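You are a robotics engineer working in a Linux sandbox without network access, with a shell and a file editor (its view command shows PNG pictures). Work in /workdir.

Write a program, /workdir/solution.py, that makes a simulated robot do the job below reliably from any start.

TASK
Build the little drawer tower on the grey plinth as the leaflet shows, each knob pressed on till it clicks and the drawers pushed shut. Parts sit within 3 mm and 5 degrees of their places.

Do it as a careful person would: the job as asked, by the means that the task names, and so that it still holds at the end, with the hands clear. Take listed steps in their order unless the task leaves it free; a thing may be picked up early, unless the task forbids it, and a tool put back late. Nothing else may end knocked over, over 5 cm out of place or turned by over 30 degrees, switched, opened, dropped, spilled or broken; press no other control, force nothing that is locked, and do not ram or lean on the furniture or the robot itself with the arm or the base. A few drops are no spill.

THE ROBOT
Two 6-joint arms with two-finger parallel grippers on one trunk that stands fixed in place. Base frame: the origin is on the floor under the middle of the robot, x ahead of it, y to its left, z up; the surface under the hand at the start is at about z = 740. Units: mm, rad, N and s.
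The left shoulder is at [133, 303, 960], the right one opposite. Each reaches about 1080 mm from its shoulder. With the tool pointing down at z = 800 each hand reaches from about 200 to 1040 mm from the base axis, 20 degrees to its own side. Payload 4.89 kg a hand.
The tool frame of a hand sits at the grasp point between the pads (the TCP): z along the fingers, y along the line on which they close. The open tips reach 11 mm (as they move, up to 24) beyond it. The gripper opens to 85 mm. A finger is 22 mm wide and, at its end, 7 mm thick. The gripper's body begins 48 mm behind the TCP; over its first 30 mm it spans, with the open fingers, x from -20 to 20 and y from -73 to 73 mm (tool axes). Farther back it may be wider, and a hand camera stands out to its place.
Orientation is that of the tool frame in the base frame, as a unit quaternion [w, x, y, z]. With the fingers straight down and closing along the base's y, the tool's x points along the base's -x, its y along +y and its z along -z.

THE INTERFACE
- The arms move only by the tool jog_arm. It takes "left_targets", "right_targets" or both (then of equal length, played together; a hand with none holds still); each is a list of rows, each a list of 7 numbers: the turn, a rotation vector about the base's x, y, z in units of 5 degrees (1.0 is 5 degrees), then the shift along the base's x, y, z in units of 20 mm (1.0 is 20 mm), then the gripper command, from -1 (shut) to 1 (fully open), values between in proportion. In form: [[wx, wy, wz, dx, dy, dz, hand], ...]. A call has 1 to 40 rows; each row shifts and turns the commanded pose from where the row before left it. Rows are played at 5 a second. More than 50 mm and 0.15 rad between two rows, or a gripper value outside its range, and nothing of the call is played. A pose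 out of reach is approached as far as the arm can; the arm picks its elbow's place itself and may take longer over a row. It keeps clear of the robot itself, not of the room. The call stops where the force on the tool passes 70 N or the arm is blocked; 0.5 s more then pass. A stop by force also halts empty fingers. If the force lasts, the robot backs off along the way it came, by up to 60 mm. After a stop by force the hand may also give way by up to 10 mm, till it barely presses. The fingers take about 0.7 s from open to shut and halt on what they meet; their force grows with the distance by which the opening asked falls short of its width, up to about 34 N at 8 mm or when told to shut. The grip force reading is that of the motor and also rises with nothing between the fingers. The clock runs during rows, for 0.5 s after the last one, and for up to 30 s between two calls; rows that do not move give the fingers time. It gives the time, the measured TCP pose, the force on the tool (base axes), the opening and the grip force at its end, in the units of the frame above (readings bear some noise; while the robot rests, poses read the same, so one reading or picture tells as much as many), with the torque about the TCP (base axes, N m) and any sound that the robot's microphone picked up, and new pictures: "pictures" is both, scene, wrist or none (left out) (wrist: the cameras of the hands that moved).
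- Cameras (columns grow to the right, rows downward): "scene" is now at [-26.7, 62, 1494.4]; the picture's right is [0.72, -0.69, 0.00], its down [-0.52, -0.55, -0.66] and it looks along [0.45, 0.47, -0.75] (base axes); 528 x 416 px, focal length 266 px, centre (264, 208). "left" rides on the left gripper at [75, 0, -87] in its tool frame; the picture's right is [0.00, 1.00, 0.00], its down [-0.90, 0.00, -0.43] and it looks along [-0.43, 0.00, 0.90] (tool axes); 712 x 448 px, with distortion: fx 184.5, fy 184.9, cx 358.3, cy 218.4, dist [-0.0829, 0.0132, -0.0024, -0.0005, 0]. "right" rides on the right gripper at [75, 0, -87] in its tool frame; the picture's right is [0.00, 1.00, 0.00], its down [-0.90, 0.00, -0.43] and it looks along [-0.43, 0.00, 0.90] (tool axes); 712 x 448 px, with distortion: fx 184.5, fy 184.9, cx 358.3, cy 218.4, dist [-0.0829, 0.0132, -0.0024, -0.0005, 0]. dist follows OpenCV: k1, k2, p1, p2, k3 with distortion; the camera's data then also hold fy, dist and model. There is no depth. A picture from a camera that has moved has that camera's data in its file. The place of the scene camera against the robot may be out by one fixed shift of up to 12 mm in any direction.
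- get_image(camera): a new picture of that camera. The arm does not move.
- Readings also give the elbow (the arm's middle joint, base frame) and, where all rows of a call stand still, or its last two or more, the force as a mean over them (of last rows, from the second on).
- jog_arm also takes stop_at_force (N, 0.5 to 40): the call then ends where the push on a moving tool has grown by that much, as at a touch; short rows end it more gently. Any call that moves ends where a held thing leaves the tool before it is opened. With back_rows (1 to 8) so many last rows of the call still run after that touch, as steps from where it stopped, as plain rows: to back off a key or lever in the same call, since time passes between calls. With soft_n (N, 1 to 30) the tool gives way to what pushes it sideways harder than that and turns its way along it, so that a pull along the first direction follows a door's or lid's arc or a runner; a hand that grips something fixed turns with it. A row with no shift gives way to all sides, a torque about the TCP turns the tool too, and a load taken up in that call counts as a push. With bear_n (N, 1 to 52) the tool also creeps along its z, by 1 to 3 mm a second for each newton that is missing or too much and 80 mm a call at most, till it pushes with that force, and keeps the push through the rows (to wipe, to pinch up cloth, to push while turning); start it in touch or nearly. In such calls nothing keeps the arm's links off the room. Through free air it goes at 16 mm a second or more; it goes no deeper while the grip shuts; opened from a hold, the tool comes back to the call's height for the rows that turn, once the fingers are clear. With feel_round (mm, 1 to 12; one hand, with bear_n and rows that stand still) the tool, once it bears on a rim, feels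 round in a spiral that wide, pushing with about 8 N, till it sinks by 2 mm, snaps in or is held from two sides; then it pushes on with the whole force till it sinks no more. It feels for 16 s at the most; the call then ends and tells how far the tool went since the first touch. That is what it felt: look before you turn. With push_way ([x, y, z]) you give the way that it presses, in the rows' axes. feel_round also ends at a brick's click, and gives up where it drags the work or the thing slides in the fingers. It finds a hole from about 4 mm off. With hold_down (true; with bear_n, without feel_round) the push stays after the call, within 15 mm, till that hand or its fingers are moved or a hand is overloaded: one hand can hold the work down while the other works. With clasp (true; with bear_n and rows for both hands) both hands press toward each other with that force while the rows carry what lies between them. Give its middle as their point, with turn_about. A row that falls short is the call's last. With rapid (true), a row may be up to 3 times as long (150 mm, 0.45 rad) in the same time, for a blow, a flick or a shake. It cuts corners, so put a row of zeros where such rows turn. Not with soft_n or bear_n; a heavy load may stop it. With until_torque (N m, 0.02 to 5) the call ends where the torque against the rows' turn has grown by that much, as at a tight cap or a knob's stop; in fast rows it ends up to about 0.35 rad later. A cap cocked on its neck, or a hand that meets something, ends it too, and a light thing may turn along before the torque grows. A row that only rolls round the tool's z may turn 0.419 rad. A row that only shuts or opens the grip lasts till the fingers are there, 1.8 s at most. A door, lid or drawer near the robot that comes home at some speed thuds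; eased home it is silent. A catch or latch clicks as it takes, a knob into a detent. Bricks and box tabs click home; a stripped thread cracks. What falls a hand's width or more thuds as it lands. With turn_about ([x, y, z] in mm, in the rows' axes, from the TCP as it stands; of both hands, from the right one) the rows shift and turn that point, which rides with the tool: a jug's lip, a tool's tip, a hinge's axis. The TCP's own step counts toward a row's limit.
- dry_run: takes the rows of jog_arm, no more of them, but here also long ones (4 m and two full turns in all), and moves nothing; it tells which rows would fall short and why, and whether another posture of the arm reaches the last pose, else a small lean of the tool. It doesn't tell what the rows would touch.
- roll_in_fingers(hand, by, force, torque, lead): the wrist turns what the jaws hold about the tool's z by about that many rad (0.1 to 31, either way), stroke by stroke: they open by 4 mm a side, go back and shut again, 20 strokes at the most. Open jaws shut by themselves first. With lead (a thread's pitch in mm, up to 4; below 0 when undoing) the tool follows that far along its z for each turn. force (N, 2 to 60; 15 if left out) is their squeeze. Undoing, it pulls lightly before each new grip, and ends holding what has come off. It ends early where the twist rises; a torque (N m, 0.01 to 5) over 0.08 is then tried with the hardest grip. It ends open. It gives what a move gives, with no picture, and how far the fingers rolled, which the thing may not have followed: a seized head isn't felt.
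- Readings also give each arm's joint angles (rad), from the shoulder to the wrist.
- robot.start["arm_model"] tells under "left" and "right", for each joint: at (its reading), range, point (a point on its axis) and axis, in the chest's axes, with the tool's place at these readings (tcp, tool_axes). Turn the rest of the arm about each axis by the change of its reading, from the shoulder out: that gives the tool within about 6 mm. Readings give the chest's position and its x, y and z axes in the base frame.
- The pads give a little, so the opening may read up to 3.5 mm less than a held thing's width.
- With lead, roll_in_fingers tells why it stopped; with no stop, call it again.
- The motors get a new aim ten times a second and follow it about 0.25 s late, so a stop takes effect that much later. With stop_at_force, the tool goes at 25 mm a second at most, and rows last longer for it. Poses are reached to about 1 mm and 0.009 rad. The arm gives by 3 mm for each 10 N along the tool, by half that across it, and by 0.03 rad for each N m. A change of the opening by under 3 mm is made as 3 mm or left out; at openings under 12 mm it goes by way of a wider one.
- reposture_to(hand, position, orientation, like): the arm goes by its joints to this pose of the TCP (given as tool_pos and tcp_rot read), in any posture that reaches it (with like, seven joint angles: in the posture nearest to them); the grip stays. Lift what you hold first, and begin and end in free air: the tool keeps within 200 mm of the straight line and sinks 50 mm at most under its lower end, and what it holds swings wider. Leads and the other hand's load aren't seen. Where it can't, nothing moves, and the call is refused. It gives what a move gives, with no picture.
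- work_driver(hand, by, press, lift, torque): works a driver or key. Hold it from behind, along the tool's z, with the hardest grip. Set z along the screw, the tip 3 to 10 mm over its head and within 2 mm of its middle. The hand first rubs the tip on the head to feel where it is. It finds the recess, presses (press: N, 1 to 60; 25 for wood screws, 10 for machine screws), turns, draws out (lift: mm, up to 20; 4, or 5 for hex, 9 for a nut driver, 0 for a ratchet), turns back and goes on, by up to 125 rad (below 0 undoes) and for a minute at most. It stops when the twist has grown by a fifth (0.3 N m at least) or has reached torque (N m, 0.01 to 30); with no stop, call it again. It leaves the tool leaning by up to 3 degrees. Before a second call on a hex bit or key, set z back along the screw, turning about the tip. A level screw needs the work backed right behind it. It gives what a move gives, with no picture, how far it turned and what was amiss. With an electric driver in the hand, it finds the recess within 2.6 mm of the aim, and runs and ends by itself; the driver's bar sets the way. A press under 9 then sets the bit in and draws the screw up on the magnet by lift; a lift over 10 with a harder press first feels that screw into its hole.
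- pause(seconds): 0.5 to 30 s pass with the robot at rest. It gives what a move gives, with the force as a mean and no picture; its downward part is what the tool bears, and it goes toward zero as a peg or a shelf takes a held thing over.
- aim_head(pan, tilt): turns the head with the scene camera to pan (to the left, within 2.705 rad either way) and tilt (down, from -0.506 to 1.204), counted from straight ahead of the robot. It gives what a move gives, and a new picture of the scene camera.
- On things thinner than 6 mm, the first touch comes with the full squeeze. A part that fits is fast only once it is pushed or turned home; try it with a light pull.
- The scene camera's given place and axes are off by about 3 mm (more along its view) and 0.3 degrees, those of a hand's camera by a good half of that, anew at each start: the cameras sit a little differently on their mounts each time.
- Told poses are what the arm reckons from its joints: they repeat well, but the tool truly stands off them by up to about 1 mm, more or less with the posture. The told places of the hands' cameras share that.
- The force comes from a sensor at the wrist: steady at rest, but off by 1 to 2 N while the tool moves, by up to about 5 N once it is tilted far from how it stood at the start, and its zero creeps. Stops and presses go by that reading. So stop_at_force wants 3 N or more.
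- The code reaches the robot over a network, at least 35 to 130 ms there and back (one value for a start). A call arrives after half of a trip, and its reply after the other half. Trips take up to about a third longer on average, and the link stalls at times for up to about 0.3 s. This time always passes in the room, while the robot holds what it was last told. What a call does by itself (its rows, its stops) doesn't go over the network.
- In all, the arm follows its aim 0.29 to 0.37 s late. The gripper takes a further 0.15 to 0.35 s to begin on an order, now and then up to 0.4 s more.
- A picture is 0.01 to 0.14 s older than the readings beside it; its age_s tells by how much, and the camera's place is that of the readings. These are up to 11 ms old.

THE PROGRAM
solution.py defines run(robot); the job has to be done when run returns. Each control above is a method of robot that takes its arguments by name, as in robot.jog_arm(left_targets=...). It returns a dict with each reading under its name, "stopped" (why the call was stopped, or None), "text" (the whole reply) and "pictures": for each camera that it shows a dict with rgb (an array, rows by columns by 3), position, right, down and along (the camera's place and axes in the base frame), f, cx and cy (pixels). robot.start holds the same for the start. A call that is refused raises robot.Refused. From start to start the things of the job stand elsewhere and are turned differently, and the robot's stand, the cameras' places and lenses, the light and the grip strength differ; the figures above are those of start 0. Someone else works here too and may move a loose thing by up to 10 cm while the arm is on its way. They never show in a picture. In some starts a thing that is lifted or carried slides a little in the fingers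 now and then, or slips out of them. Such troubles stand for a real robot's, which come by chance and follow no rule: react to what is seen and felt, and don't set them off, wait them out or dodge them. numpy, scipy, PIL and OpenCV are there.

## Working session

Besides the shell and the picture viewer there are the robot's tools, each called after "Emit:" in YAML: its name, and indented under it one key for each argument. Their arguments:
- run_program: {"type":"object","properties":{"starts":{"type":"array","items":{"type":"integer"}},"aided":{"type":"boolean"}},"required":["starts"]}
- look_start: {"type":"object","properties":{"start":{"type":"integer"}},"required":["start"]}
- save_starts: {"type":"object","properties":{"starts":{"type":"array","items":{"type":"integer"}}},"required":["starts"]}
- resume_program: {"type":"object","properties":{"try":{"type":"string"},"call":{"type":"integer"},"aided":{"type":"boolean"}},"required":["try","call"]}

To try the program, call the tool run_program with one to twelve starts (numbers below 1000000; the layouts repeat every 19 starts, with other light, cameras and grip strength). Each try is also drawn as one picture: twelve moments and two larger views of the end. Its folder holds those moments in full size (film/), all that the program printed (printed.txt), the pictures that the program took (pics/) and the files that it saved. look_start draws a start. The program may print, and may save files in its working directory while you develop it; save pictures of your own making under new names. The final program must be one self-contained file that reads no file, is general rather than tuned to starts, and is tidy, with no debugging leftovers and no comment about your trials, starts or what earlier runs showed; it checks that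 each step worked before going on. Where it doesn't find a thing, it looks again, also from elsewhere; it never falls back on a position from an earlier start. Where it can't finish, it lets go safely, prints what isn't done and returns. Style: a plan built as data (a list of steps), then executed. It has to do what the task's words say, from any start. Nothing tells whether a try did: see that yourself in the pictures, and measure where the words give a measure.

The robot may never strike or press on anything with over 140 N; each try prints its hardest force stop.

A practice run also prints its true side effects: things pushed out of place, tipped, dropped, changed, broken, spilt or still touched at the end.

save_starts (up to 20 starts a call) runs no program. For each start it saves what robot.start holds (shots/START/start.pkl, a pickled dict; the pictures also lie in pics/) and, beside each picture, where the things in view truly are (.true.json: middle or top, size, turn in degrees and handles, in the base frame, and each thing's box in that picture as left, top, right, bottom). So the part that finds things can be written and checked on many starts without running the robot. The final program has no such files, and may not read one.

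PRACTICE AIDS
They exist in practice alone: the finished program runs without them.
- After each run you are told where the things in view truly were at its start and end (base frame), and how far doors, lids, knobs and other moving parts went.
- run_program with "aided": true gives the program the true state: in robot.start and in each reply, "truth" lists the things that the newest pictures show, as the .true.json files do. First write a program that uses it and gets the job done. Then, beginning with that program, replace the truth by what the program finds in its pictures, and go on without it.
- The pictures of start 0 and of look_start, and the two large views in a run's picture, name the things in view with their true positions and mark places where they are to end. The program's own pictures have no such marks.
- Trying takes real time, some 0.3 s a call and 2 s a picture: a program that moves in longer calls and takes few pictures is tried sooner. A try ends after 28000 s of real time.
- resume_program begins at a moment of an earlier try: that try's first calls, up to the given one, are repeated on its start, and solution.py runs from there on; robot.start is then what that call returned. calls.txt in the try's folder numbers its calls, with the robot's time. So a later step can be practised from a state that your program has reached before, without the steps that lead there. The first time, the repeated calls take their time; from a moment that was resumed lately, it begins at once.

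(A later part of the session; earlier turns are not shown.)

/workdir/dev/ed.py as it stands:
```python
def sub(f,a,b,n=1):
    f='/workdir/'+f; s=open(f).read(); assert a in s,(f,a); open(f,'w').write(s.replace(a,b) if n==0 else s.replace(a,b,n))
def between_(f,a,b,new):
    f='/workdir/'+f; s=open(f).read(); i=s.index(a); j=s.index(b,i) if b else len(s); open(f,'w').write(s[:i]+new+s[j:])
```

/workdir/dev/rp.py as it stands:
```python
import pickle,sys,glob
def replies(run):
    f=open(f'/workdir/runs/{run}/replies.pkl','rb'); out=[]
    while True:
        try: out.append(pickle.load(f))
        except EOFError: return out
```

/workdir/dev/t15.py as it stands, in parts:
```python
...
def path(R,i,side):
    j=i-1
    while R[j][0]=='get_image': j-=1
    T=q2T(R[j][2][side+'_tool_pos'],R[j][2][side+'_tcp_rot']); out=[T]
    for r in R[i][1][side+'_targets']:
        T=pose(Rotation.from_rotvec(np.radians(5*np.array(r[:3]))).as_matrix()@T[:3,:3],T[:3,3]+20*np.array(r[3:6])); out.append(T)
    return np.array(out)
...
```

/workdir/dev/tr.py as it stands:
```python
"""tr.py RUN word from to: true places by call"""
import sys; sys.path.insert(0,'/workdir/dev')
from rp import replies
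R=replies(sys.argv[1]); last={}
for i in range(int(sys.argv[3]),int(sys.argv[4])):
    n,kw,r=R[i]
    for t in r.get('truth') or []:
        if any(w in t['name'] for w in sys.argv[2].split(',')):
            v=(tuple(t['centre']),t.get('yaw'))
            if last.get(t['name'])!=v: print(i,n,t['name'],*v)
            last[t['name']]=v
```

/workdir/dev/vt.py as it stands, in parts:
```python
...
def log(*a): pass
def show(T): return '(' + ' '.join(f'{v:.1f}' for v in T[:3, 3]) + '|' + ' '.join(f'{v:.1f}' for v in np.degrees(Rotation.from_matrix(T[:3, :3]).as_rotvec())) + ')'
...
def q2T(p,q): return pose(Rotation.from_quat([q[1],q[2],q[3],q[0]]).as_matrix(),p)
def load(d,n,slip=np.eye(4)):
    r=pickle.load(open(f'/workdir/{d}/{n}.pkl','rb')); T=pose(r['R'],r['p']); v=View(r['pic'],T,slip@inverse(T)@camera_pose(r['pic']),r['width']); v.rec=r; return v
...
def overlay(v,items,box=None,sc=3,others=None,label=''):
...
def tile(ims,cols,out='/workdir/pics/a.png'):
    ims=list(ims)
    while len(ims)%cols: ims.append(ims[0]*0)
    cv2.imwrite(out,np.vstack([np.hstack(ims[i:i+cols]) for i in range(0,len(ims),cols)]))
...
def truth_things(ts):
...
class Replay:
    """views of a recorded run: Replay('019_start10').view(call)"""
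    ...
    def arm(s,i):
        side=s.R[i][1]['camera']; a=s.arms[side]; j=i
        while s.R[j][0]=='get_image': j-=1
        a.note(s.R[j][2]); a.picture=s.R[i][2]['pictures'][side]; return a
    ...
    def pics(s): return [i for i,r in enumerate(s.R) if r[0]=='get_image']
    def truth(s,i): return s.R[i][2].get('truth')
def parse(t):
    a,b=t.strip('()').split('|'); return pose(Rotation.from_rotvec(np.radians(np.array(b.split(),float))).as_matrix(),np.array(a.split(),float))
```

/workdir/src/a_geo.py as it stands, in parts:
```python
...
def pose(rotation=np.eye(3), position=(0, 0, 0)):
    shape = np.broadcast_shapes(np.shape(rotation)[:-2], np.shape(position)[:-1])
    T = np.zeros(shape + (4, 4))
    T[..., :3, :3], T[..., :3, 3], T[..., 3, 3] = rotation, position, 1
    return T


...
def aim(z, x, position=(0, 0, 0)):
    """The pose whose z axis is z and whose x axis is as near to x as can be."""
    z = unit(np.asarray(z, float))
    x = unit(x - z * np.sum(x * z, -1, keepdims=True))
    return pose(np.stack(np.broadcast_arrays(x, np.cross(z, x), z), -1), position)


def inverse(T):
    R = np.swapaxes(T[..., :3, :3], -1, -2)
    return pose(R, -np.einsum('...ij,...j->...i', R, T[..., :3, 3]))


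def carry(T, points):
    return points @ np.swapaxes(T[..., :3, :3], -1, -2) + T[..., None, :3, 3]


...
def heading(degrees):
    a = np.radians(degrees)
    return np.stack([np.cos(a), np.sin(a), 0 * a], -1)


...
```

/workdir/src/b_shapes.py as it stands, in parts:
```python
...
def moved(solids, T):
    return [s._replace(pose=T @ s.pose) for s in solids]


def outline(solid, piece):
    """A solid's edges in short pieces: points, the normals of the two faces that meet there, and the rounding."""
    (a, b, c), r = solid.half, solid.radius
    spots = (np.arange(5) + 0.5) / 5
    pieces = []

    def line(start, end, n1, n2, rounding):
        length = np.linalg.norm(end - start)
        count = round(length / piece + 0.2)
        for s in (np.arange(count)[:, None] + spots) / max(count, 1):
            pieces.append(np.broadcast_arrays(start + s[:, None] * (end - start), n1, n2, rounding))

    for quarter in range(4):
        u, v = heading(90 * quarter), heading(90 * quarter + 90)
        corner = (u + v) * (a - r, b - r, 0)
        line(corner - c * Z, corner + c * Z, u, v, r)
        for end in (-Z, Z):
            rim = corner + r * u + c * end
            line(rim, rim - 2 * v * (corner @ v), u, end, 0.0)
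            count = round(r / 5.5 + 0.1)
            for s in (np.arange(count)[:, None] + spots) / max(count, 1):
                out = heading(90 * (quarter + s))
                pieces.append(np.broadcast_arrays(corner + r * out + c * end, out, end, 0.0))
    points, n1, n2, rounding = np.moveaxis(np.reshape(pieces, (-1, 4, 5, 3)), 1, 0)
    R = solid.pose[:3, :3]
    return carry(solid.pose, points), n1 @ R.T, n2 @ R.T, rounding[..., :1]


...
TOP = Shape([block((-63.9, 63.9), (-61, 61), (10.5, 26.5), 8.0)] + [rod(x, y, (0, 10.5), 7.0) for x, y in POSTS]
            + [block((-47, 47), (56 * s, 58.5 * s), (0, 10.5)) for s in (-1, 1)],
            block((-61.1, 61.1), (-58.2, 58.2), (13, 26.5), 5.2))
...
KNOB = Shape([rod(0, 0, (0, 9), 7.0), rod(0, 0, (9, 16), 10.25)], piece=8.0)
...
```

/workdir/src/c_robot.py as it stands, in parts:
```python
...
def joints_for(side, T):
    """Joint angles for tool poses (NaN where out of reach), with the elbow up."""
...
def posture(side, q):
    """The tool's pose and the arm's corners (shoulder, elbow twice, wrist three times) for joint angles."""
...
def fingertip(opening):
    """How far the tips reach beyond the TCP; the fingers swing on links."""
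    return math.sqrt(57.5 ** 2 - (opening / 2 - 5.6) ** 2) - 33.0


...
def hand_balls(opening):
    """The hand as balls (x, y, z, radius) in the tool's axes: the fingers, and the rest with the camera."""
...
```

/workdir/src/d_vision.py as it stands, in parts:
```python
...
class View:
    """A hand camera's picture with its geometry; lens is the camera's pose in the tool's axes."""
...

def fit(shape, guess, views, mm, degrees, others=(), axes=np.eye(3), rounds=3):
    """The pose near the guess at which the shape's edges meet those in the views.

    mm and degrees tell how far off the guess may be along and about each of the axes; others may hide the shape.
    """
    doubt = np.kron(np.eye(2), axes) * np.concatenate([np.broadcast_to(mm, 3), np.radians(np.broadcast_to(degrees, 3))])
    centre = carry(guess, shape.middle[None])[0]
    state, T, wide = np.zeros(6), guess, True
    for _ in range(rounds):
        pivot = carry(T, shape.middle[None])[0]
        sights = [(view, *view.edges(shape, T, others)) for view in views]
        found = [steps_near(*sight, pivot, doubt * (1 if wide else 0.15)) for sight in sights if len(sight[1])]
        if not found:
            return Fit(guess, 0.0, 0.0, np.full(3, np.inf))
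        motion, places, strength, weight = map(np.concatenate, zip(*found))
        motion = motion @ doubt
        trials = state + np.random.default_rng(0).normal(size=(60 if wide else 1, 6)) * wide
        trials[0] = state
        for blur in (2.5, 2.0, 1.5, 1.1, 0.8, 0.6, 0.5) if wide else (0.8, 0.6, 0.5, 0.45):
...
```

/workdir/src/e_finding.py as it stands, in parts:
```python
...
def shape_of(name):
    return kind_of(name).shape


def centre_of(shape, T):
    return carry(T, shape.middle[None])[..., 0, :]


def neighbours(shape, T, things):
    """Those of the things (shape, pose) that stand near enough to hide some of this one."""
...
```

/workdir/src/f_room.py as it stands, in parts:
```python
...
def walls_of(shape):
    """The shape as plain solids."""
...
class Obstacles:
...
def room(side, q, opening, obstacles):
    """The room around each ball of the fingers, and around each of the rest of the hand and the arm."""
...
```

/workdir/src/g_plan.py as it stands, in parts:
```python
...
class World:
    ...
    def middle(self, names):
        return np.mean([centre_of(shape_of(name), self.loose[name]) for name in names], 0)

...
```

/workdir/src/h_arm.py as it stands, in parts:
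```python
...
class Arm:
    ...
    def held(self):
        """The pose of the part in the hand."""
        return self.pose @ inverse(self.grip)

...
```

View /workdir/pics/a.png

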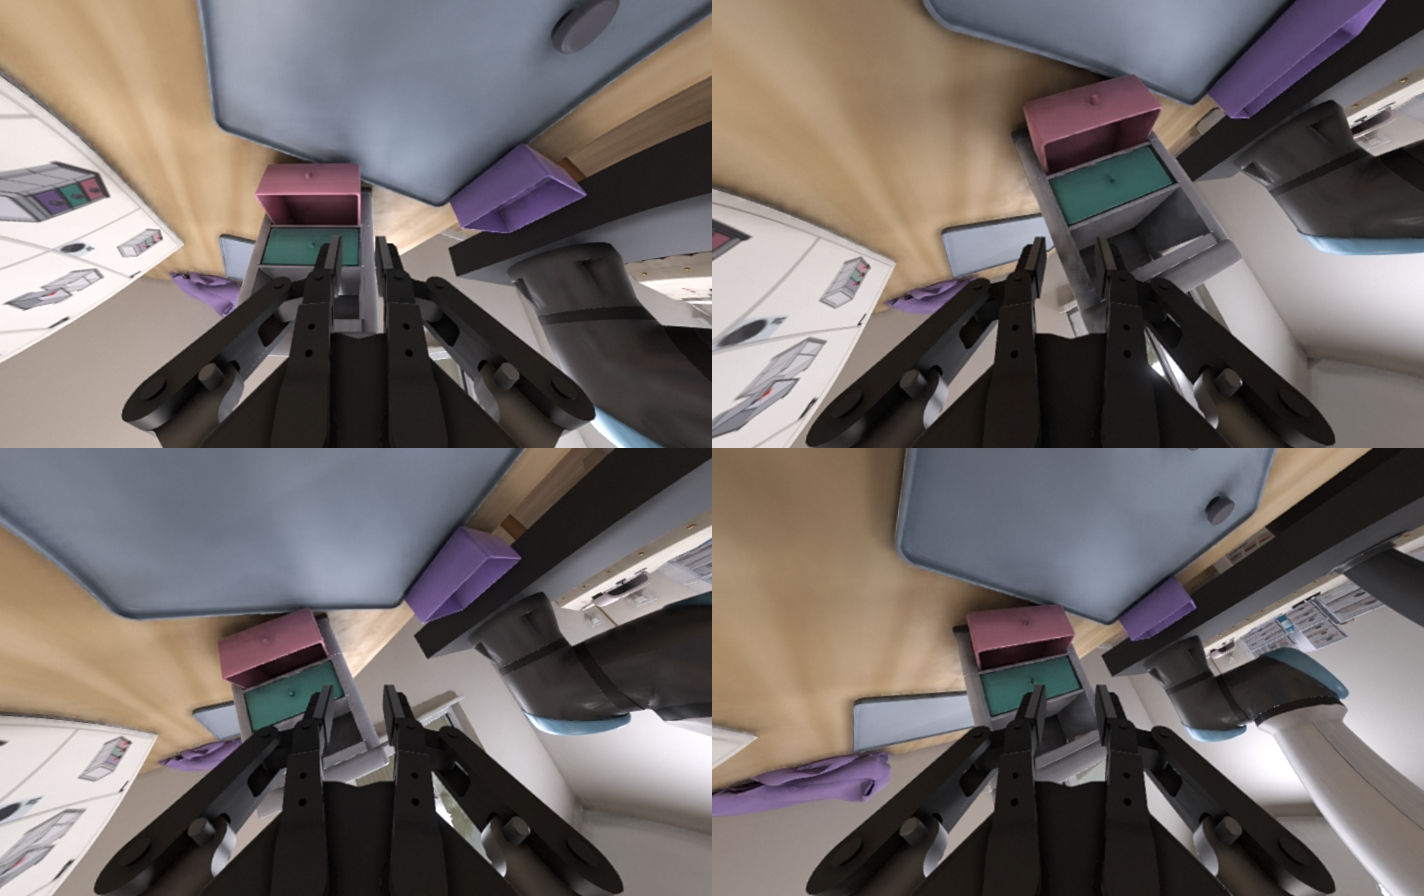

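```bash
cd /workdir && python dev/tr.py 022_start24 "pink,plinth" 270 425 | grep -v "^$" | head -60; cat > dev/t18.py <<'E'
exec(open('/workdir/dev/vt.py').read())
r=Replay('022_start24')
yt=heading(117)
for i in range(280,346):
    n,kw,rep=r.R[i]
    if n=='jog_arm' and 'stop_at_force' in kw:
        side='left' if 'left_targets' in kw else 'right'
        T=q2T(rep[side+'_tool_pos'],rep[side+'_tcp_rot']); p=r.R[i-1][2]
        print(i,side,round((T[:3,3]-[440,548,0])@yt,1),T[2,3].round(1),T[:3,2].round(2),T[:3,0].round(2),np.array(rep[side+'_contact_force'])-p[side+'_contact_force'],np.array(rep[side+'_ft_torque'])-p[side+'_ft_torque'],rep[side+'_gripper_width'],round(rep['clock']-p['clock'],2),len(kw[side+'_targets']))
print(r.R[288][2]['text'])
E
python dev/t18.py; sed -n 315,333p runs/022_start24/log.txt | cut -c1-150;  sed -n 375,398p runs/022_start24/log.txt | cut -c1-150
```

```text
270 get_image grey plinth (442.0, 547.0, 748.0) -152.0
270 get_image little pink drawer (590.0, 513.0, 864.0) 8.0
271 jog_arm little pink drawer (505.0, 426.0, 773.0) 28.0
273 jog_arm little pink drawer (501.0, 434.0, 774.0) 28.0
274 jog_arm little pink drawer (497.0, 439.0, 774.0) 28.0
275 jog_arm little pink drawer (491.0, 453.0, 774.0) 28.0
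277 jog_arm grey plinth (441.0, 548.0, 748.0) -153.0
277 jog_arm little pink drawer (464.0, 501.0, 774.0) 28.0
278 jog_arm little pink drawer (464.0, 501.0, 773.0) 28.0
282 jog_arm little pink drawer (458.0, 513.0, 773.0) 28.0
298 jog_arm little pink drawer (457.0, 516.0, 773.0) 27.0
313 jog_arm little pink drawer (456.0, 517.0, 773.0) 27.0
323 jog_arm little pink drawer (456.0, 518.0, 773.0) 27.0
328 jog_arm little pink drawer (455.0, 520.0, 773.0) 27.0
333 jog_arm little pink drawer (453.0, 522.0, 773.0) 27.0
338 jog_arm little pink drawer (452.0, 524.0, 773.0) 27.0
343 jog_arm grey plinth (440.0, 550.0, 748.0) -153.0
343 jog_arm little pink drawer (441.0, 547.0, 773.0) 27.0
378 jog_arm little pink drawer (441.0, 547.0, 774.0) 27.0
379 jog_arm grey plinth (441.0, 550.0, 748.0) -152.0
379 jog_arm little pink drawer (442.0, 548.0, 773.0) 28.0
383 jog_arm grey plinth (441.0, 551.0, 748.0) -152.0
418 jog_arm little pink drawer (443.0, 548.0, 773.0) 28.0
420 jog_arm little pink drawer (443.0, 549.0, 773.0) 28.0
421 jog_arm grey plinth (442.0, 552.0, 748.0) -152.0
421 jog_arm little pink drawer (443.0, 548.0, 773.0) 28.0
282 left -122.2 781.3 [-0.57  0.5  -0.65] [ 0.09 -0.75 -0.66] [-0.7  1.8  3.2] [0.14 0.09 0.05] 35.5 2.2 17
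288 left -123.4 781.5 [-0.57  0.5  -0.65] [ 0.09 -0.75 -0.66] [-0.5  1.9  3. ] [ 0.01 -0.01  0.08] 35.5 2.1 17
293 left -123.3 781.1 [-0.57  0.5  -0.66] [ 0.09 -0.75 -0.65] [-1.1 -0.5  1.2] [ 0.06 -0.02 -0.06] 35.5 2.2 17
298 left -118.7 780.9 [-0.56  0.51 -0.65] [ 0.08 -0.75 -0.66] [-1.9  3.1  2.7] [ 0.09 -0.03 -0.02] 35.5 2.4 17
303 left -121.1 780.8 [-0.56  0.5  -0.66] [ 0.08 -0.75 -0.65] [-0.4 -0.1  0.5] [ 0.04  0.02 -0.01] 36.0 2.3 17
308 left -120.4 780.0 [-0.56  0.51 -0.65] [ 0.08 -0.75 -0.66] [-0.3 -0.4 -0.1] [ 0.04 -0.03 -0.08] 36.0 2.2 17
313 left -116.8 781.5 [-0.56  0.51 -0.65] [ 0.08 -0.75 -0.66] [-0.7  0.7  1.7] [ 0.17  0.04 -0.05] 35.5 2.4 17
318 left -117.2 780.4 [-0.56  0.5  -0.66] [ 0.09 -0.75 -0.65] [0.9 0.4 0. ] [-0.03  0.1   0.09] 36.0 2.5 17
323 left -115.5 780.9 [-0.57  0.5  -0.66] [ 0.09 -0.75 -0.65] [ 0.  -0.6 -1.1] [ 0.16  0.09 -0.05] 36.0 2.6 17
328 left -114.2 780.7 [-0.56  0.51 -0.65] [ 0.08 -0.75 -0.66] [-0.6 -0.9  1.7] [ 0.06 -0.01 -0.03] 35.5 2.6 17
333 left -110.5 781.3 [-0.56  0.51 -0.65] [ 0.08 -0.75 -0.66] [-1.5  1.3  3.6] [ 0.15 -0.06 -0.07] 35.5 2.8 17
338 left -108.5 780.9 [-0.56  0.51 -0.65] [ 0.08 -0.75 -0.66] [-2.   3.7  3.4] [-0.02 -0.07  0.08] 35.5 2.8 17
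343 left -79.5 780.6 [-0.56  0.5  -0.66] [ 0.08 -0.76 -0.65] [ 0.8 -1.5 -1.1] [0.09 0.08 0.02] 36.0 4.5 17
clock: 749.7
left_tool_pos: [500.1, 440.1, 781.5]
left_tcp_rot: [-0.042, 0.736, -0.533, -0.416]
left_contact_force: [-3.4, 2.2, 3.1]
left_ft_torque: [0.01, -0.32, -0.11]
left_gripper_width: 35.5
left_grasp_force: 0.1
left_joint angles: [-0.056, 0.616, 0.0, 1.841, 1.768, 2.136, 2.039]
left_elbow: [306.0, 427.1, 1306.8]
right_tool_pos: [197.2, -795.8, 1140.1]
right_tcp_rot: [-0.001, 0.573, 0.82, 0.0]
right_contact_force: [0.2, -0.2, 0.7]
right_ft_torque: [0.03, 0.03, 0.04]
right_gripper_width: 85.2
right_grasp_force: 0.0
right_joint angles: [-1.562, -0.272, 0.0, 1.812, 1.538, 1.571, -0.344]
right_elbow: [66.1, -305.1, 1368.9]
left joints allow a turn about the tool's z of: [5.061, -1.047]
chest position: [0.0, 0.2, 960.0]
chest axes: [[1.0, 0.0, 0.0001], [0.0, 1.0, 0.0], [-0.0001, 0.0, 1.0]]
head pan, tilt: [0.754, 0.862]
stopped in row 8 (left hand): the force on the tool changed by as much as was asked; the commanded pose now lies on the row's line, as far along as the tool got
SETBACK 331 the pink drawer is not shut
      #333 stopped in row 11 (left hand): force's l | 
   pushed 32.3 [-4.   1.9  3.8]
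   vantage -0.22 [110. 110.  90.   0.] # 334
   tower 0.54 0.55 226 change (0.3 -0.3 -0.4|-0.2 -0.1 -0.1)  [true off [-1.1  0.4 -1. ] yaw -179.7]
   check pink drawer 0.64 34 (-1.1 2.9 -0.0|0.1 0.2 -0.3) [0.25 0.1  0.05]
SETBACK 336 the pink drawer is not shut
      #338 stopped in row 11 (left hand): force's l | 
   pushed 30.2 [-4.5  3.7  3.6]
   vantage -0.18 [55.  0. 45.  0.] # 339
   tower 0.60 0.61 120 change (0.5 -0.2 0.7|0.0 0.1 -0.2)  [true off [-0.6  0.4 -0.3] yaw -179.9]
   check pink drawer 0.75 38 (-0.2 3.5 0.4|-0.5 0.1 0.1) [0.39 0.36 0.05]
SETBACK 341 the pink drawer is not shut
      #343 stopped in row 17 (left hand): force's l | 
   pushed 0.9 [-2.  -0.8 -0.3]
   vantage -0.54 [110.  55.   0.   0.] # 344
   tower 0.58 0.58 179 change (-0.7 2.3 -0.2|0.1 -0.1 0.2)  [true off [-1.3  0.1 -0.5] yaw -179.7]
   check pink drawer 0.83 25 (1.2 -2.8 0.6|-0.6 0.2 0.3) [0.56 0.24 0.05]
STEP slide in purple drawer 2 top # 346
   found knob 3 0.57 [535. 217. 753.] [ 0.   -0.08  1.  ]
  refound knob 1 (381.2 257.8 744.2|-0.2 -0.0 0.0) [true off [ 0.2 -0.2  0.2] yaw -87.0]
  refound knob 2 (474.7 263.7 744.5|-4.0 0.2 -0.2) [true off [-0.3 -0.7  0.5] yaw 67.8]
  refound knob 3 (535.2 215.9 745.3|-4.8 -0.1 0.0) [true off [-0.8  0.6  0.2] yaw -150.0]
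  take knob 1 right 0.95 grip (-9.4 0.0 27.5|166.3 0.0 68.9) # 399
   sharpen knob 1 0.68 8 change (0.2 -0.3 -0.2|0.2 0.0 0.0) [true off [ 0.4 -0.5  0. ] yaw -87.0]
   width 20.9 at (0.2 0.2 0.1|0.3 0.1 0.1)
   in hand knob 1 0.77 [0.8, 0.81] 6 off (0.6 0.0 0.1|-0.0 -0.0 0.0) w 20.9
   in hand knob 1 0.88 [0.88, 0.89] 6 off (0.5 0.0 0.1|-0.0 -0.0 0.0) w 20.9
   vantage -0.65 [-110.   55.    0.   20.] # 408
   in hand knob 1 0.84 [0.84, 0.85] 6 off (0.7 -0.0 0.1|0.0 -0.0 -0.0) w 20.9
   tower 0.54 0.50 153 change (-0.2 -0.7 1.3|0.4 0.1 0.0)  [true off [-0.4 -0.8  0.5] yaw -179.6]
      #414 stopped in row 9 (left hand): force's li | 
   hold (-0.6 0.4 1.6|0.1 -0.1 0.0) [-7.6 -2.2 34. ]
   in hand knob 1 0.67 [0.75, 0.76] 6 off (-0.2 0.0 -0.0|-0.0 -0.0 0.0) w 20.9
   tower 0.70 0.70 52 change (0.4 -0.5 0.1|-0.0 -0.0 0.2)  [true off [ 0.2 -1.   0.5] yaw -179.4]
   check pink drawer 0.91 9 (0.2 -0.1 -0.0|-0.0 0.1 0.0) [0.29 0.49 0.27]
   ready (0.0 0.4 10.8|0.1 0.1 0.1)
      #420 stopped in row 14 (right hand): force's  | heard: snap
   pressed (-0.3 0.6 0.0|0.1 -0.4 0.0) [ 1.5 -2.7  2. ] True
   tower 0.70 0.70 118 change (1.8 1.2 -0.3|0.0 0.1 -0.4)  [true off [ 0.2 -0.1  0.2] yaw -179.8]
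   check knob 1 0.62 8 (0.4 -0.5 -0.2|0.0 -0.0 0.0) [0.54 1.26 0.51]
   colour 0.94
STEP press on knob 2 1 teal drawer # 425
```

```bash
cd /workdir && python dev/tr.py 022_start24 "drawer tray" 1 505 | head -30; cat > dev/t18.py <<'E'
exec(open('/workdir/dev/vt.py').read())
r=Replay('022_start24')
ims=[]
for i in (284,285,289,290):
    print(i,r.R[i][0])
T=q2T(r.R[288][2]['left_tool_pos'],r.R[288][2]['left_tcp_rot'])
q=joints_for('left',T[None]); print(q, posture('left',q)[1].round())
tt=truth_things(r.R[286][2]['truth'])
for n in ('drawer tray',):
    ob=Obstacles(moved(walls_of(shape_of(n)),tt[n])); f,re_=room('left',q,36.0,ob); print(f.round(),re_.round())
print(carry(T,hand_balls(36.0)[1][:,:3]).round())
E
python dev/t18.py; ls runs/022_start24 runs/022_start24/film
```

```text
1 jog_arm drawer tray (448.0, 345.0, 745.0) -88.0
282 jog_arm drawer tray (448.0, 344.0, 745.0) -89.0
288 jog_arm drawer tray (448.0, 345.0, 745.0) -88.0
293 jog_arm drawer tray (448.0, 346.0, 745.0) -88.0
303 jog_arm drawer tray (448.0, 347.0, 745.0) -88.0
308 jog_arm drawer tray (447.0, 349.0, 745.0) -87.0
318 jog_arm drawer tray (447.0, 350.0, 745.0) -87.0
323 jog_arm drawer tray (447.0, 351.0, 745.0) -87.0
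328 jog_arm drawer tray (447.0, 352.0, 745.0) -87.0
333 jog_arm drawer tray (447.0, 353.0, 745.0) -87.0
338 jog_arm drawer tray (447.0, 352.0, 745.0) -87.0
339 jog_arm drawer tray (454.0, 320.0, 745.0) -93.0
284 jog_arm
285 jog_arm
289 jog_arm
290 jog_arm
[[-0.06  0.62  1.84  1.77  2.14  2.04]] [[[  68.  282.  960.]
  [ 313.  296. 1307.]
  [ 306.  427. 1307.]
  [ 553.  440. 1003.]
  [ 560.  314. 1003.]
  [ 637.  318.  939.]]]
[[12. 16. 22. -0.  7. 15. 26. 33. 40. 22. 30. 36.]] [[40. 40. 40. 40. 24. 40. 40. 28. 21. 12. 17. 40. 32. 39. 40. 40. 40. 40. 40. 40. 40. 40. 40. 40. 40. 40. 40. 40. 40. 40. 40. 40. 40. 40. 40. 40. 40. 40. 40. 40. 40.
  40. 40.]]
[[561. 386. 852.]
 [584. 365. 878.]
 [608. 344. 905.]
 [569. 346. 825.]
 [564. 331. 795.]
 [555. 426. 867.]
 [564. 418. 878.]
 [532. 449. 791.]
 [534. 434. 778.]
 [527. 449. 775.]
 [548. 444. 783.]
 [545. 422. 808.]
 [571. 431. 801.]
 [587. 425. 810.]
 [560. 410. 823.]
 [545. 421. 872.]
 [554. 413. 882.]
 [489. 426. 811.]
 [491. 411. 798.]
 [481. 425. 797.]
 [482. 410. 814.]
 [514. 406. 823.]
 [494. 391. 837.]
 [499. 379. 852.]
 [527. 393. 839.]]
runs/022_start24:
calls.txt
film
film.png
log.txt
pics
printed.txt
replies.pkl
solution.py

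runs/022_start24/film:
00_0s.png
01_26s.png
02_91s.png
03_145s.png
04_204s.png
05_270s.png
06_380s.png
07_492s.png
08_711s.png
09_884s.png
10_1164s.png
11_1235s.png
```

```bash
cd /workdir && grep -n "STEP stack top" -A75 runs/022_start26/log.txt | cut -c1-150
```

```text
82:STEP stack top 3 frame 3 # 87
83-  take top left 0.41 grip (-62.5 12.1 41.5|110.4 -110.4 29.6) # 87
84-   sharpen top 0.80 78 change (0.1 -1.0 -0.1|-0.2 -0.1 0.2) [true off [-0.1 -1.   0. ] yaw -179.7]
85-   width 2.8 at (0.5 -0.4 0.1|-0.0 -0.0 0.1)
86-   in hand top 0.78 [0.78, 0.78] 61 off (-0.0 0.3 -0.6|-0.0 0.0 0.0) w 2.8
87-   in hand top 0.75 [0.75, 0.75] 60 off (-0.0 0.0 -1.6|-0.0 0.0 -0.0) w 3.2
88-   vantage -0.16 [-55. 110.   0.  20.] # 95
89-   SLID 0.29 0.62 (-2.7 -0.0 7.5|0.0 -1.5 -0.1)
90-   in hand top 0.62 [0.62, 0.62] 61 off (0.0 0.0 0.0|-0.0 0.0 -0.0) w 3.2
91-   tower 0.70 0.69 106 change (-1.2 -0.1 -0.5|-0.1 -0.0 0.0)  [true off [-1.1  0.6  0.3] yaw -179.8]
92-   SLID 0.37 0.57 (-0.7 -0.0 8.1|0.0 -2.2 0.0)
93-   in hand top 0.57 [0.57, 0.57] 64 off (0.0 0.0 0.0|-0.0 0.0 -0.0) w 3.2
94-   hover (0.1 0.7 9.9|-0.1 0.1 0.1)
95-   seated (0.6 0.6 -3.1|-0.0 -0.0 0.1) [-1.6 -1.   0.9]
96-SETBACK 103 the top did not go into its place
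97-   vantage -0.16 [-110.  -55.    0.    0.] # 103
98-   in hand top 0.51 [0.55, 0.53] 63 off (-0.0 0.6 -0.6|-0.0 0.0 0.1) w 3.2
99-   tower 0.87 0.87 86 change (0.6 0.6 0.0|0.1 -0.0 -0.0)  [true off [-0.3  0.7  0.3] yaw -179.9]
100-   SLID 0.49 0.56 (1.2 0.0 2.9|0.0 -2.4 -0.1)
101-   in hand top 0.56 [0.56, 0.56] 65 off (-0.0 0.0 0.0|-0.0 -0.0 0.0) w 3.2
102-   hover (0.4 -0.5 10.3|-0.1 0.2 0.0)
103-   seated (-0.1 -0.3 -4.0|-0.1 0.1 -0.1) [0.4 2.6 1.5]
104-SETBACK 111 the top did not go into its place
105-   vantage -0.17 [-110.  -55.    0.    0.] # 111
106-   in hand top 0.57 [0.59, 0.6] 63 off (0.0 1.2 1.8|0.1 -0.0 0.0) w 3.2
107-   tower 0.76 0.76 103 change (0.3 0.2 -0.4|0.2 0.0 0.2)  [true off [ 0.   0.6 -0. ] yaw -179.7]
108-   in hand top 0.53 [0.55, 0.55] 63 off (-0.0 1.3 1.5|0.2 0.0 0.1) w 3.2
109-   hover (0.3 -0.2 10.2|0.2 -0.1 0.1)
110-      #118 stopped in row 8 (left hand): force's li | 
111-   seated (0.3 -0.2 -2.8|-0.1 0.3 0.1) [0.4 2.4 0.9]
112-SETBACK 119 the top did not go into its place
113-   find tower 0.67 0.67 (0.1 -1.2 -0.4|-0.2 -0.0 -0.2) (0.1 -1.2 -0.4|-0.2 -0.0 -0.2)
114-   still there? pink drawer 0.71 (0.3 0.5 -0.9|0.5 -0.1 -0.0)
115-   still there? teal drawer 0.67 (-0.4 -0.1 -0.6|-0.2 0.1 -0.5)
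116-   vantage -0.1 [-110.  -55.   45.    0.] # 130
117-   SLID 0.31 0.56 (-0.0 0.0 9.7|0.0 -4.5 -0.1)
118-   in hand top 0.56 [0.56, 0.57] 66 off (-0.0 0.0 0.0|-0.0 -0.0 0.0) w 3.2
119-   tower 0.79 0.79 82 change (-0.2 -0.2 0.3|-0.0 0.0 0.2)  [true off [-1.  -0.4  0.3] yaw -179.7]
120-   in hand top 0.51 [0.51, 0.51] 66 off (-0.0 0.1 -0.3|0.0 0.0 0.1) w 3.2
121-   hover (0.3 -0.5 9.8|-0.0 0.1 -0.0)
122-   seated (0.3 -0.7 -4.3|-0.0 0.0 -0.2) [0.3 2.1 0.9]
123-SETBACK 138 the top did not go into its place
124-   vantage -0.07 [ -55. -110.    0.    0.] # 138
125-   SLID 0.33 0.55 (-2.1 0.0 -9.3|-0.0 1.3 0.1)
126-   in hand top 0.55 [0.55, 0.53] 63 off (-0.0 0.0 0.0|0.0 -0.0 0.0) w 3.2
127-   tower 0.79 0.79 94 change (1.1 -0.1 0.1|0.0 -0.0 -0.4)  [true off [-0.2 -1.1  0.4] yaw 180.0]
128-   in hand top 0.53 [0.53, 0.53] 63 off (-0.1 -0.2 -0.6|-0.1 0.0 -0.0) w 3.2
129-   hover (-0.4 0.4 10.2|0.1 -0.2 -0.0)
130-   seated (-0.1 -0.1 -4.1|0.0 -0.2 -0.1) [0.8 1.7 1.4]
131-SETBACK 146 the top did not go into its place
132-   vantage -0.16 [-110.  -55.    0.    0.] # 146
133-   in hand top 0.54 [0.53, 0.55] 63 off (-0.1 -0.3 -1.5|-0.1 0.0 -0.0) w 3.2
134-   tower 0.85 0.85 87 change (-0.9 -0.2 -0.3|-0.1 0.0 -0.0)  [true off [-1.  -0.7  0.1] yaw 180.0]
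135-   in hand top 0.52 [0.52, 0.52] 63 off (-0.1 -0.9 -2.2|-0.1 0.0 -0.0) w 3.2
136-   hover (0.2 0.7 9.8|0.1 -0.1 0.1)
137-   seated (0.6 0.0 -3.2|0.2 -0.3 -0.0) [0.2 2.  1.2]
138-SETBACK 154 the top did not go into its place
139-   find tower 0.67 0.67 (-0.3 0.5 -0.8|0.0 0.0 0.1) (-0.3 0.5 -0.8|0.0 0.0 0.1)
140-   still there? pink drawer 0.61 (-0.4 -0.4 0.6|-0.2 -0.1 -0.1)
141-   still there? teal drawer 0.67 (0.2 -0.1 0.3|0.2 -0.0 0.4)
142-  stopover ('left', np.float64(0.7), '(949.0 285.8 744.0|0.0 0.0 40.0)')
143-   SLID 0.26 0.53 (-2.8 0.0 22.7|-0.0 -3.0 0.0)
144-   in hand top 0.53 [0.31, 0.53] 64 off (-0.0 0.0 0.0|0.0 0.0 0.0) w 3.6
145-  take top left 0.06 grip (0.0 -59.6 39.2|0.0 180.0 0.0) # 171
146-   sharpen top 0.76 81 change (-7.4 10.0 4.2|-0.1 -0.1 -3.9) [true off [ 0.  -0.2  0.3] yaw 179.9]
147-   width 2.8 at (-0.2 -0.3 -0.7|0.1 -0.2 -0.0)
148-   in hand top 0.75 [0.75, 0.75] 69 off (0.1 -0.0 0.3|0.0 -0.0 -0.0) w 2.8
149-   in hand top 0.69 [0.69, 0.69] 69 off (0.3 -0.1 -0.6|-0.0 -0.1 0.0) w 2.8
150-   vantage -0.23 [ 55.   0.   0. -20.] # 179
151-   in hand top 0.69 [0.69, 0.69] 70 off (0.2 0.0 -1.1|-0.1 -0.1 -0.0) w 2.8
152-   tower 0.81 0.81 65 change (0.7 -0.5 -0.1|0.0 -0.0 -0.3)  [true off [-0.8 -1.  -0. ] yaw 179.7]
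153-   in hand top 0.70 [0.71, 0.71] 69 off (0.1 0.0 -1.1|-0.0 -0.1 -0.0) w 2.8
154-   hover (-0.6 0.3 10.2|-0.2 0.1 0.0)
155-      #186 stopped in row 8 (left hand): force's li | 
156-   seated (-0.0 0.3 -1.7|-0.0 0.0 0.0) [-0.2 -0.2  0.8]
157-   tower 0.76 0.76 28 change (-1.9 -0.8 -0.2|0.0 0.1 -0.4)  [true off [-2.8 -0.4 -0.2] yaw 179.3]
```

```bash
cd /workdir && cat > dev/t16.py <<'E'
exec(open('/workdir/dev/vt.py').read())
r=Replay('022_start26')
g=parse('(-62.5 12.1 41.5|110.4 -110.4 29.6)')
ims=[]
for i in [i for i in r.pics() if 90<i<168]:
    a=r.arm(i); v=View(a.picture,a.pose,a.lens,a.width)
    if a.width<5:
        G=a.pose@inverse(g)
        f=max((fit(TOP,G,[v],m,d,(),a.pose[:3,:3],6) for m,d in ((1,1),(3,3),(6,6))),key=lambda f:f.support)
        tr=[t for t in r.truth(i) or [] if t['name']=='tower top']
        print(i,a.width,round(f.support,2),show(inverse(a.pose)@f.pose@g), tr and (centre_of(TOP,f.pose)-tr[0]['centre']).round(1), tr and (centre_of(TOP,G)-tr[0]['centre']).round(1))
        ims+= [overlay(v,[(TOP,G),(TOP,f.pose)],box=(180,60,560,380),sc=2,label=i,others=[])]
tile([ims[k] for k in (0,2,3,-1)],2)
E
python dev/t16.py
```

```text
93 2.8 0.79 (-0.9 -0.2 -0.5|-0.4 0.2 -0.1) [ 0.  -0.5 -0.2] [ 0.6 -1.2  0.2]
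95 3.2 0.76 (-1.1 -0.4 -0.3|-0.8 0.2 -0.2) [ 0.2 -0.8 -1.1] [ 0.7 -1.3  0. ]
97 3.2 0.65 (-2.8 -0.3 8.0|0.2 -1.7 -0.3) [-0.1 -0.9 -3.2] [-0.3 -0.4  5.4]
99 3.2 0.63 (-2.7 -4.0 -2.0|-7.8 -1.1 -1.8) [0.9 1.1 2.2] [ 0.8 -0.5 10.2]
105 3.2 0.56 (2.6 0.8 -0.0|-0.7 -8.8 -1.1) [-2.3 -1.7 10.3] [-1.4  1.3 11.8]
107 3.2 0.51 (11.4 -1.2 -2.4|-2.3 -18.2 -0.8) [-1.7  0.3 14.5] [-1.3  1.1 11.7]
113 3.2 0.53 (-0.1 -1.5 2.4|0.1 -6.7 -0.9) [-3.4 -0.2  7.2] [-0.5  1.  11.2]
115 3.2 0.58 (7.9 0.6 -7.2|-0.6 -14.0 -0.9) [-3.  -4.  17.9] [-0.4  0.8 11.4]
132 3.2 0.61 (1.3 -1.5 -7.8|-6.6 -8.1 -2.4) [-3.8 -5.6 14.4] [-2.1  0.6 16.5]
134 3.2 0.47 (-3.0 4.7 2.8|2.3 -5.2 -1.3) [-4.2 -6.2 12.1] [-3.5  0.4 16.6]
140 3.2 0.75 (-2.2 -3.1 3.4|-7.0 -6.8 -2.4) [-0.5 -0.1  1.3] [-1.2  0.8 14.5]
142 3.2 0.54 (1.6 1.3 -1.5|-0.5 -10.0 -1.8) [-2.9 -4.8 12. ] [-0.5  0.9 13.8]
148 3.2 0.79 (-2.4 -3.4 3.3|-7.7 -6.6 -2.6) [-0.2 -0.1  0.4] [-1.1  1.1 14.3]
150 3.2 0.74 (-2.4 -3.6 3.0|-8.1 -6.5 -2.8) [-0.4 -0.2  0.9] [-1.4  1.1 15. ]
167 3.6 0.39 (7.9 1.6 7.8|-3.4 0.4 -3.3) [ 5.7 -6.3 15.8] [ 1.7  4.4 21.9]
```

View /workdir/pics/a.png

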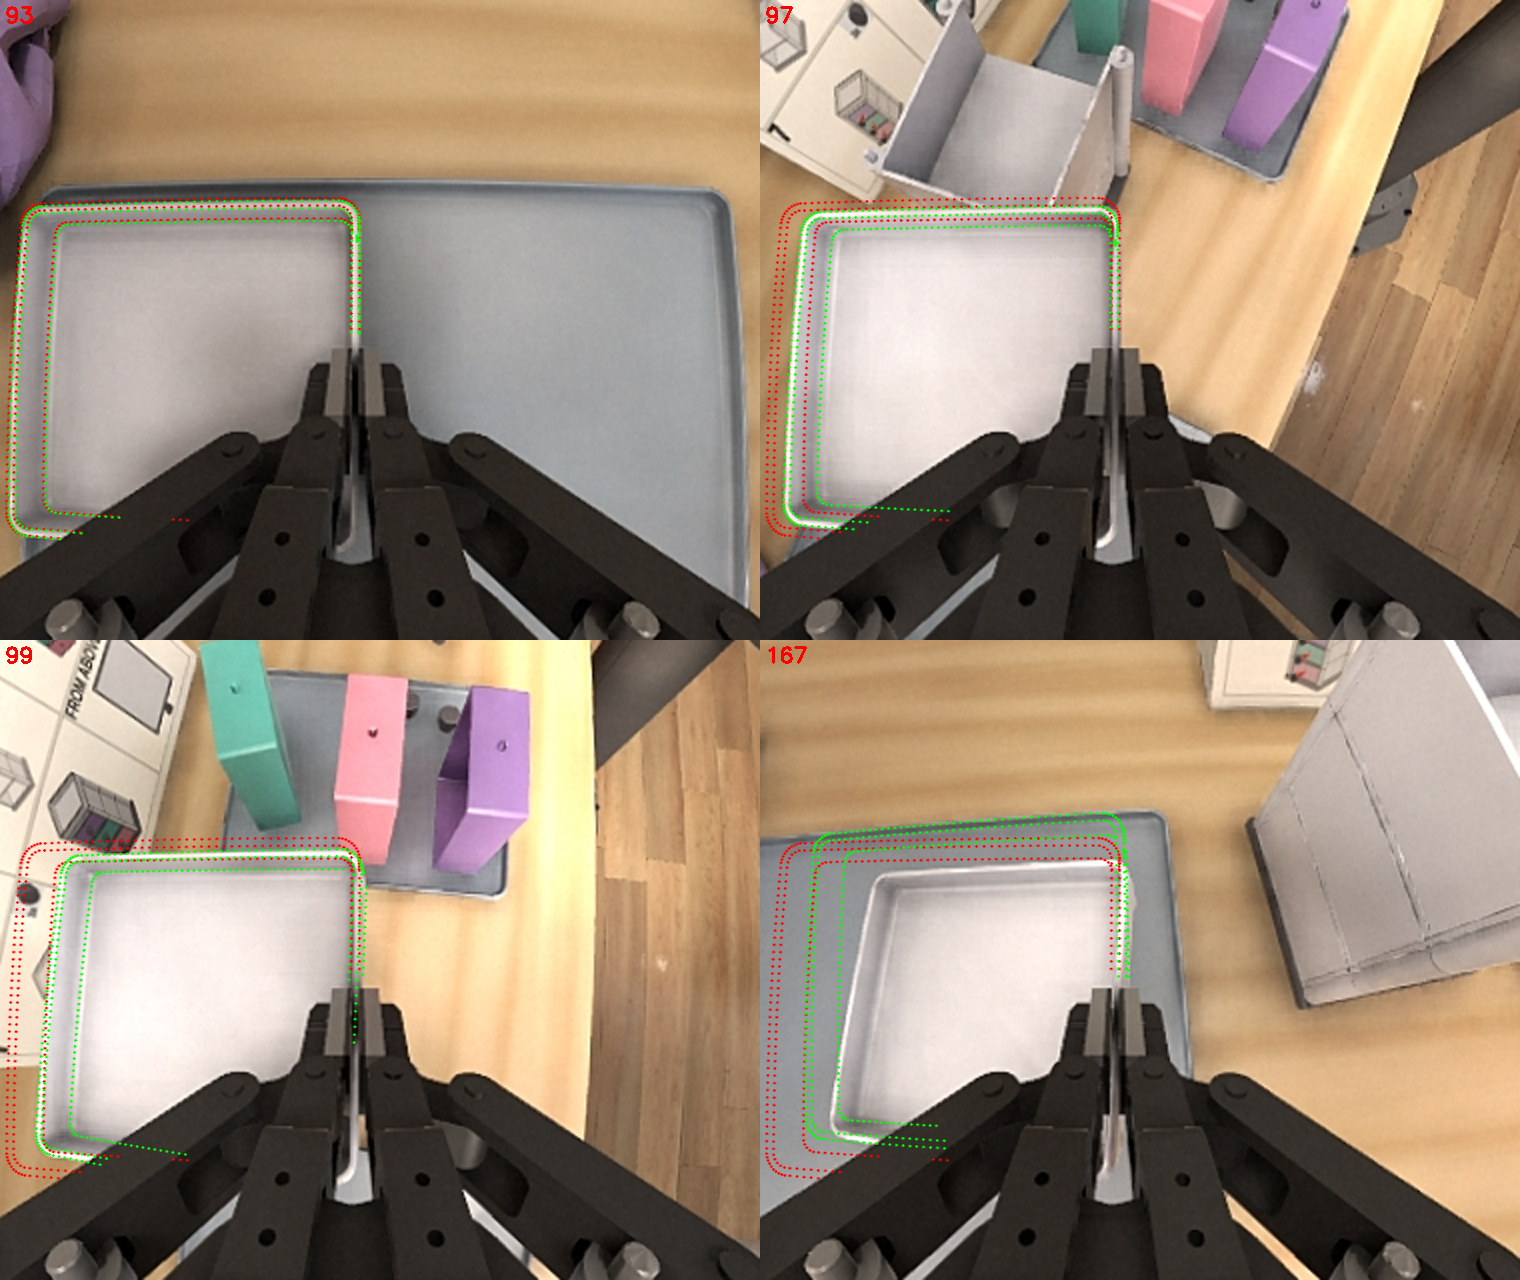

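```bash
cd /workdir/dev && cp -r ../src src_bak_022 && python - <<'E'
from ed import *
sub('src/d_vision.py','''def fit(shape, guess, views, mm, degrees, others=(), axes=np.eye(3), rounds=3):
    """The pose near the guess at which the shape's edges meet those in the views.

    mm and degrees tell how far off the guess may be along and about each of the axes; others may hide the shape.
    """''','''def fit(shape, guess, views, mm, degrees, others=(), axes=np.eye(3), rounds=3, centre=None):
    """The pose near the guess at which the shape's edges meet those in the views; others may hide some of them.

    mm and degrees tell how far off the guess may be along and about each of the axes, which meet in the centre.
    """''')
sub('src/d_vision.py','''    centre = carry(guess, shape.middle[None])[0]
''','''    centre = centre_of(shape, guess) if centre is None else centre
''')
sub('src/d_vision.py','''        pivot = carry(T, shape.middle[None])[0]
''','''        pivot = centre + doubt[:3] @ state
''')
sub('src/e_finding.py','''def centre_of(shape, T):
    return carry(T, shape.middle[None])[..., 0, :]


''','')
sub('src/b_shapes.py','''def outline(solid, piece):''','''def centre_of(shape, T):
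    return carry(T, shape.middle[None])[..., 0, :]


def outline(solid, piece):''')
E
cd /workdir; cat > dev/t19.py <<'E'
"""replays the in-hand gauge of recorded runs against the truth"""
exec(open('/workdir/dev/vt.py').read())
import re
NAMES={'top':'tower top'}
def takes(run):
    for l in open(f'/workdir/runs/{run}/log.txt'):
        m=re.match(r'  take (.*) (left|right) \S+ grip (\(.*\)) # (\d+)',l)
        if m: yield m[1],m[2],parse(m[3]),int(m[4])
def series(run):
    r=Replay(run); T=list(takes(run))
    for k,(name,side,g,c) in enumerate(T):
        end=T[k+1][3] if k+1<len(T) else len(r.R); pics=[]
        for i in r.pics():
            if c<i<=end and r.R[i][1]['camera']==side:
                a=r.arm(i); w=21 if 'knob' in name else 2.8
                if abs(a.width-w)<1.5:
                    key='tower top' if name=='top' else 'tower frame' if 'frame' in name else 'drawer knob' if 'knob' in name else name
                    ts=[t for t in r.truth(i) or [] if t['name'].endswith(key)]
                    if ts:
                        G=a.pose@inverse(g); t=min(ts,key=lambda t:np.linalg.norm(centre_of(shape_of(name),G)-t['centre']))
                        pics.append((i,View(a.picture,a.pose,a.lens,a.width),np.array(t['centre'])))
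                elif pics: break
        if pics: yield name,g,pics
if __name__=='__main__':
    out={run:list(series(run)) for run in [os.path.basename(p) for p in sorted(glob.glob('/workdir/runs/022_*'))]}
    pickle.dump({run:[(n,g,[(i,v.picture,v.tool,inverse(v.tool)@v.camera,v.opening,c) for i,v,c in p]) for n,g,p in s] for run,s in out.items()},open('/workdir/data/held.pkl','wb'))
    print({k:sum(len(p) for _,_,p in v) for k,v in out.items()})
E
python dev/t19.py
cat > dev/t20.py <<'E'
exec(open('/workdir/dev/vt.py').read())
D=pickle.load(open('/workdir/data/held.pkl','rb'))
def old(shape,view,grip):
    guess=view.tool@inverse(grip)
    axes = aim(view.tool[:3, 1], centre_of(shape, guess) - view.eye)[:3, :3]
    shows = 0.05 if shape is KNOB else 1.0
    return [fit(shape, guess, [view], (mm * shows, mm, 0.08), (0.1, 0.1, degrees * shows), (), axes, rounds) for mm, degrees, rounds in ((0.7, 0.2, 3), (4, 5, 4), (9, 14, 6))]
def new(shape,view,grip):
    guess=view.tool@inverse(grip)
    axes = aim(view.tool[:3, 1], centre_of(shape, guess) - view.eye)[:3, :3]
    shows = 0.05 if shape is KNOB else 1.0
    tips=carry(view.tool,np.array([[0,0,fingertip(view.opening)-8]]))[0]
    return [fit(shape, guess, [view], (mm * shows, mm, 0.08), np.multiply((sag, sag, degrees), shows), (), axes, rounds, tips) for mm, degrees, sag, rounds in H]
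H=eval(sys.argv[2]) if len(sys.argv)>2 else None
method=globals()[sys.argv[1]]
E=[]
for run,S in D.items():
    for name,grip,pics in S:
        if 'knob' in name: continue
        shape=shape_of(name); row=[]
        for i,pic,tool,lens,w,c in pics:
            view=View(pic,tool,lens,w); best,*others=method(shape,view,grip); tag=''
            for k,found in enumerate(others):
                slide = np.abs(carry(found.pose, shape.corners) - carry(best.pose, shape.corners)).max()
                if found.support > best.support + (0.05 if slide > 2 else 0.12): best,grip,tag=found,inverse(found.pose)@tool,'abcd'[k]
            e=np.linalg.norm(centre_of(shape,best.pose)-c); E.append(e); row.append((e,best.support,tag))
        if any(t for *_,t in row) or max(e for e,*_ in row)>3: print(run[4:],name[:6],' '.join(f'{e:.1f}/{s*100:.0f}{t}' for e,s,t in row[:16]))
print(np.percentile(E,[50,75,90,95,99]))
E
(python dev/t20.py old > /tmp/o.txt &  python dev/t20.py new "((0.7,0.2,0.1,3),(4,5,0.1,4),(2,3,5,6),(9,14,0.1,6))" > /tmp/n.txt; wait); cat /tmp/o.txt; echo; cat /tmp/n.txt
```

```text
{'022_start21': 20, '022_start22': 48, '022_start24': 49, '022_start26': 62, '022_start27': 19, '022_start28': 16, '022_start30': 52, '022_start35': 39}
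start21 frame  1.1/70 1.8/63 1.1/64a 0.5/62 1.5/61a 1.3/60 1.5/63 1.4/60
start21 frame  1.7/66 1.0/59 1.4/58a 1.1/60
start22 frame  0.7/59 0.7/52 0.4/61a 0.8/57
start22 teal d 0.9/59a 1.2/48 0.6/68 1.0/67 2.0/50 1.4/64a 0.7/61 0.9/42
start22 purple 0.7/71 1.3/72 10.4/76b 10.5/77 10.3/74 7.6/73 7.2/74
start24 teal d 1.5/65 0.8/68 0.8/58a 1.5/58a 1.3/58
start24 pink d 2.2/71 2.4/76 2.2/70a
start24 purple 1.4/69 1.1/70 0.8/54a
start26 frame  0.1/69 0.8/67a 0.8/73 0.3/67
start26 top 0.9/78 2.0/75 2.9/62a 6.4/57a 5.7/50 7.9/56a 6.6/57 6.6/53 12.6/57a 12.9/51 8.1/53a 9.3/49 9.5/53 9.5/49 21.5/53a
start26 teal d 1.2/60 1.0/63 0.9/60 1.3/55 1.1/60 1.6/56 1.0/63 2.0/54 7.6/65a
start26 purple 1.0/79 18.1/76a 16.6/76a 18.1/81a 19.9/83a
start27 teal d 1.2/59 1.3/56 0.8/71a
start35 frame  1.2/64 1.1/62a 0.9/65a 1.0/66
start35 frame  1.0/70 1.2/66 0.4/62a 0.8/67
start35 teal d 0.7/71 0.4/74 1.0/63 1.0/73 1.5/64 2.0/73 6.9/78b
start35 purple 4.2/54 4.0/57 1.4/59
[ 1.06  1.52  3.14  8.79 18.07]

start21 frame  1.1/69 1.8/63 1.1/64a 0.5/62 1.5/61a 1.3/60 1.5/63 1.4/61
start21 frame  1.6/65 1.0/58 1.5/58a 1.1/59
start22 frame  0.7/59 0.7/52 0.4/61a 0.8/57
start22 teal d 0.9/59a 1.2/48 0.5/69 1.0/67 2.0/50 1.4/65a 1.6/68b 1.5/56
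start22 purple 0.7/70 1.3/72 1.3/68 1.3/68 1.5/74b 1.4/71a 4.5/72a
start24 teal d 1.5/65 0.8/68 0.8/58a 1.8/55a 1.2/59a
start24 pink d 2.2/71 2.4/77 2.2/70a
start24 purple 1.7/75b 1.4/79 1.2/56a
start26 frame  0.1/69 0.8/67a 0.7/73 0.3/67
start26 top 0.9/78 2.0/76 2.9/62a 1.5/63b 2.9/66a 3.0/59 1.7/70 1.7/66a 2.5/71b 2.3/68 2.3/72b 3.5/70 3.6/74 3.9/68 3.7/74b
start26 teal d 1.2/60 1.0/63 0.8/61 1.1/59 1.1/61 1.5/58 1.2/71b 0.9/63 1.8/59
start26 purple 1.1/79 0.6/67a 0.1/69 0.5/73 0.9/72
start27 teal d 1.2/59 1.3/62b 0.8/75a
start35 frame  1.2/64 1.1/62a 0.9/65a 0.9/66
start35 frame  1.0/70 1.1/66 0.4/61a 0.8/67
start35 teal d 0.7/70 0.4/74 1.0/63 1.0/73 1.5/64 2.1/73 6.9/78a
start35 purple 2.9/66b 2.5/67 0.9/64
[1.05 1.45 2.15 2.49 3.79]
```

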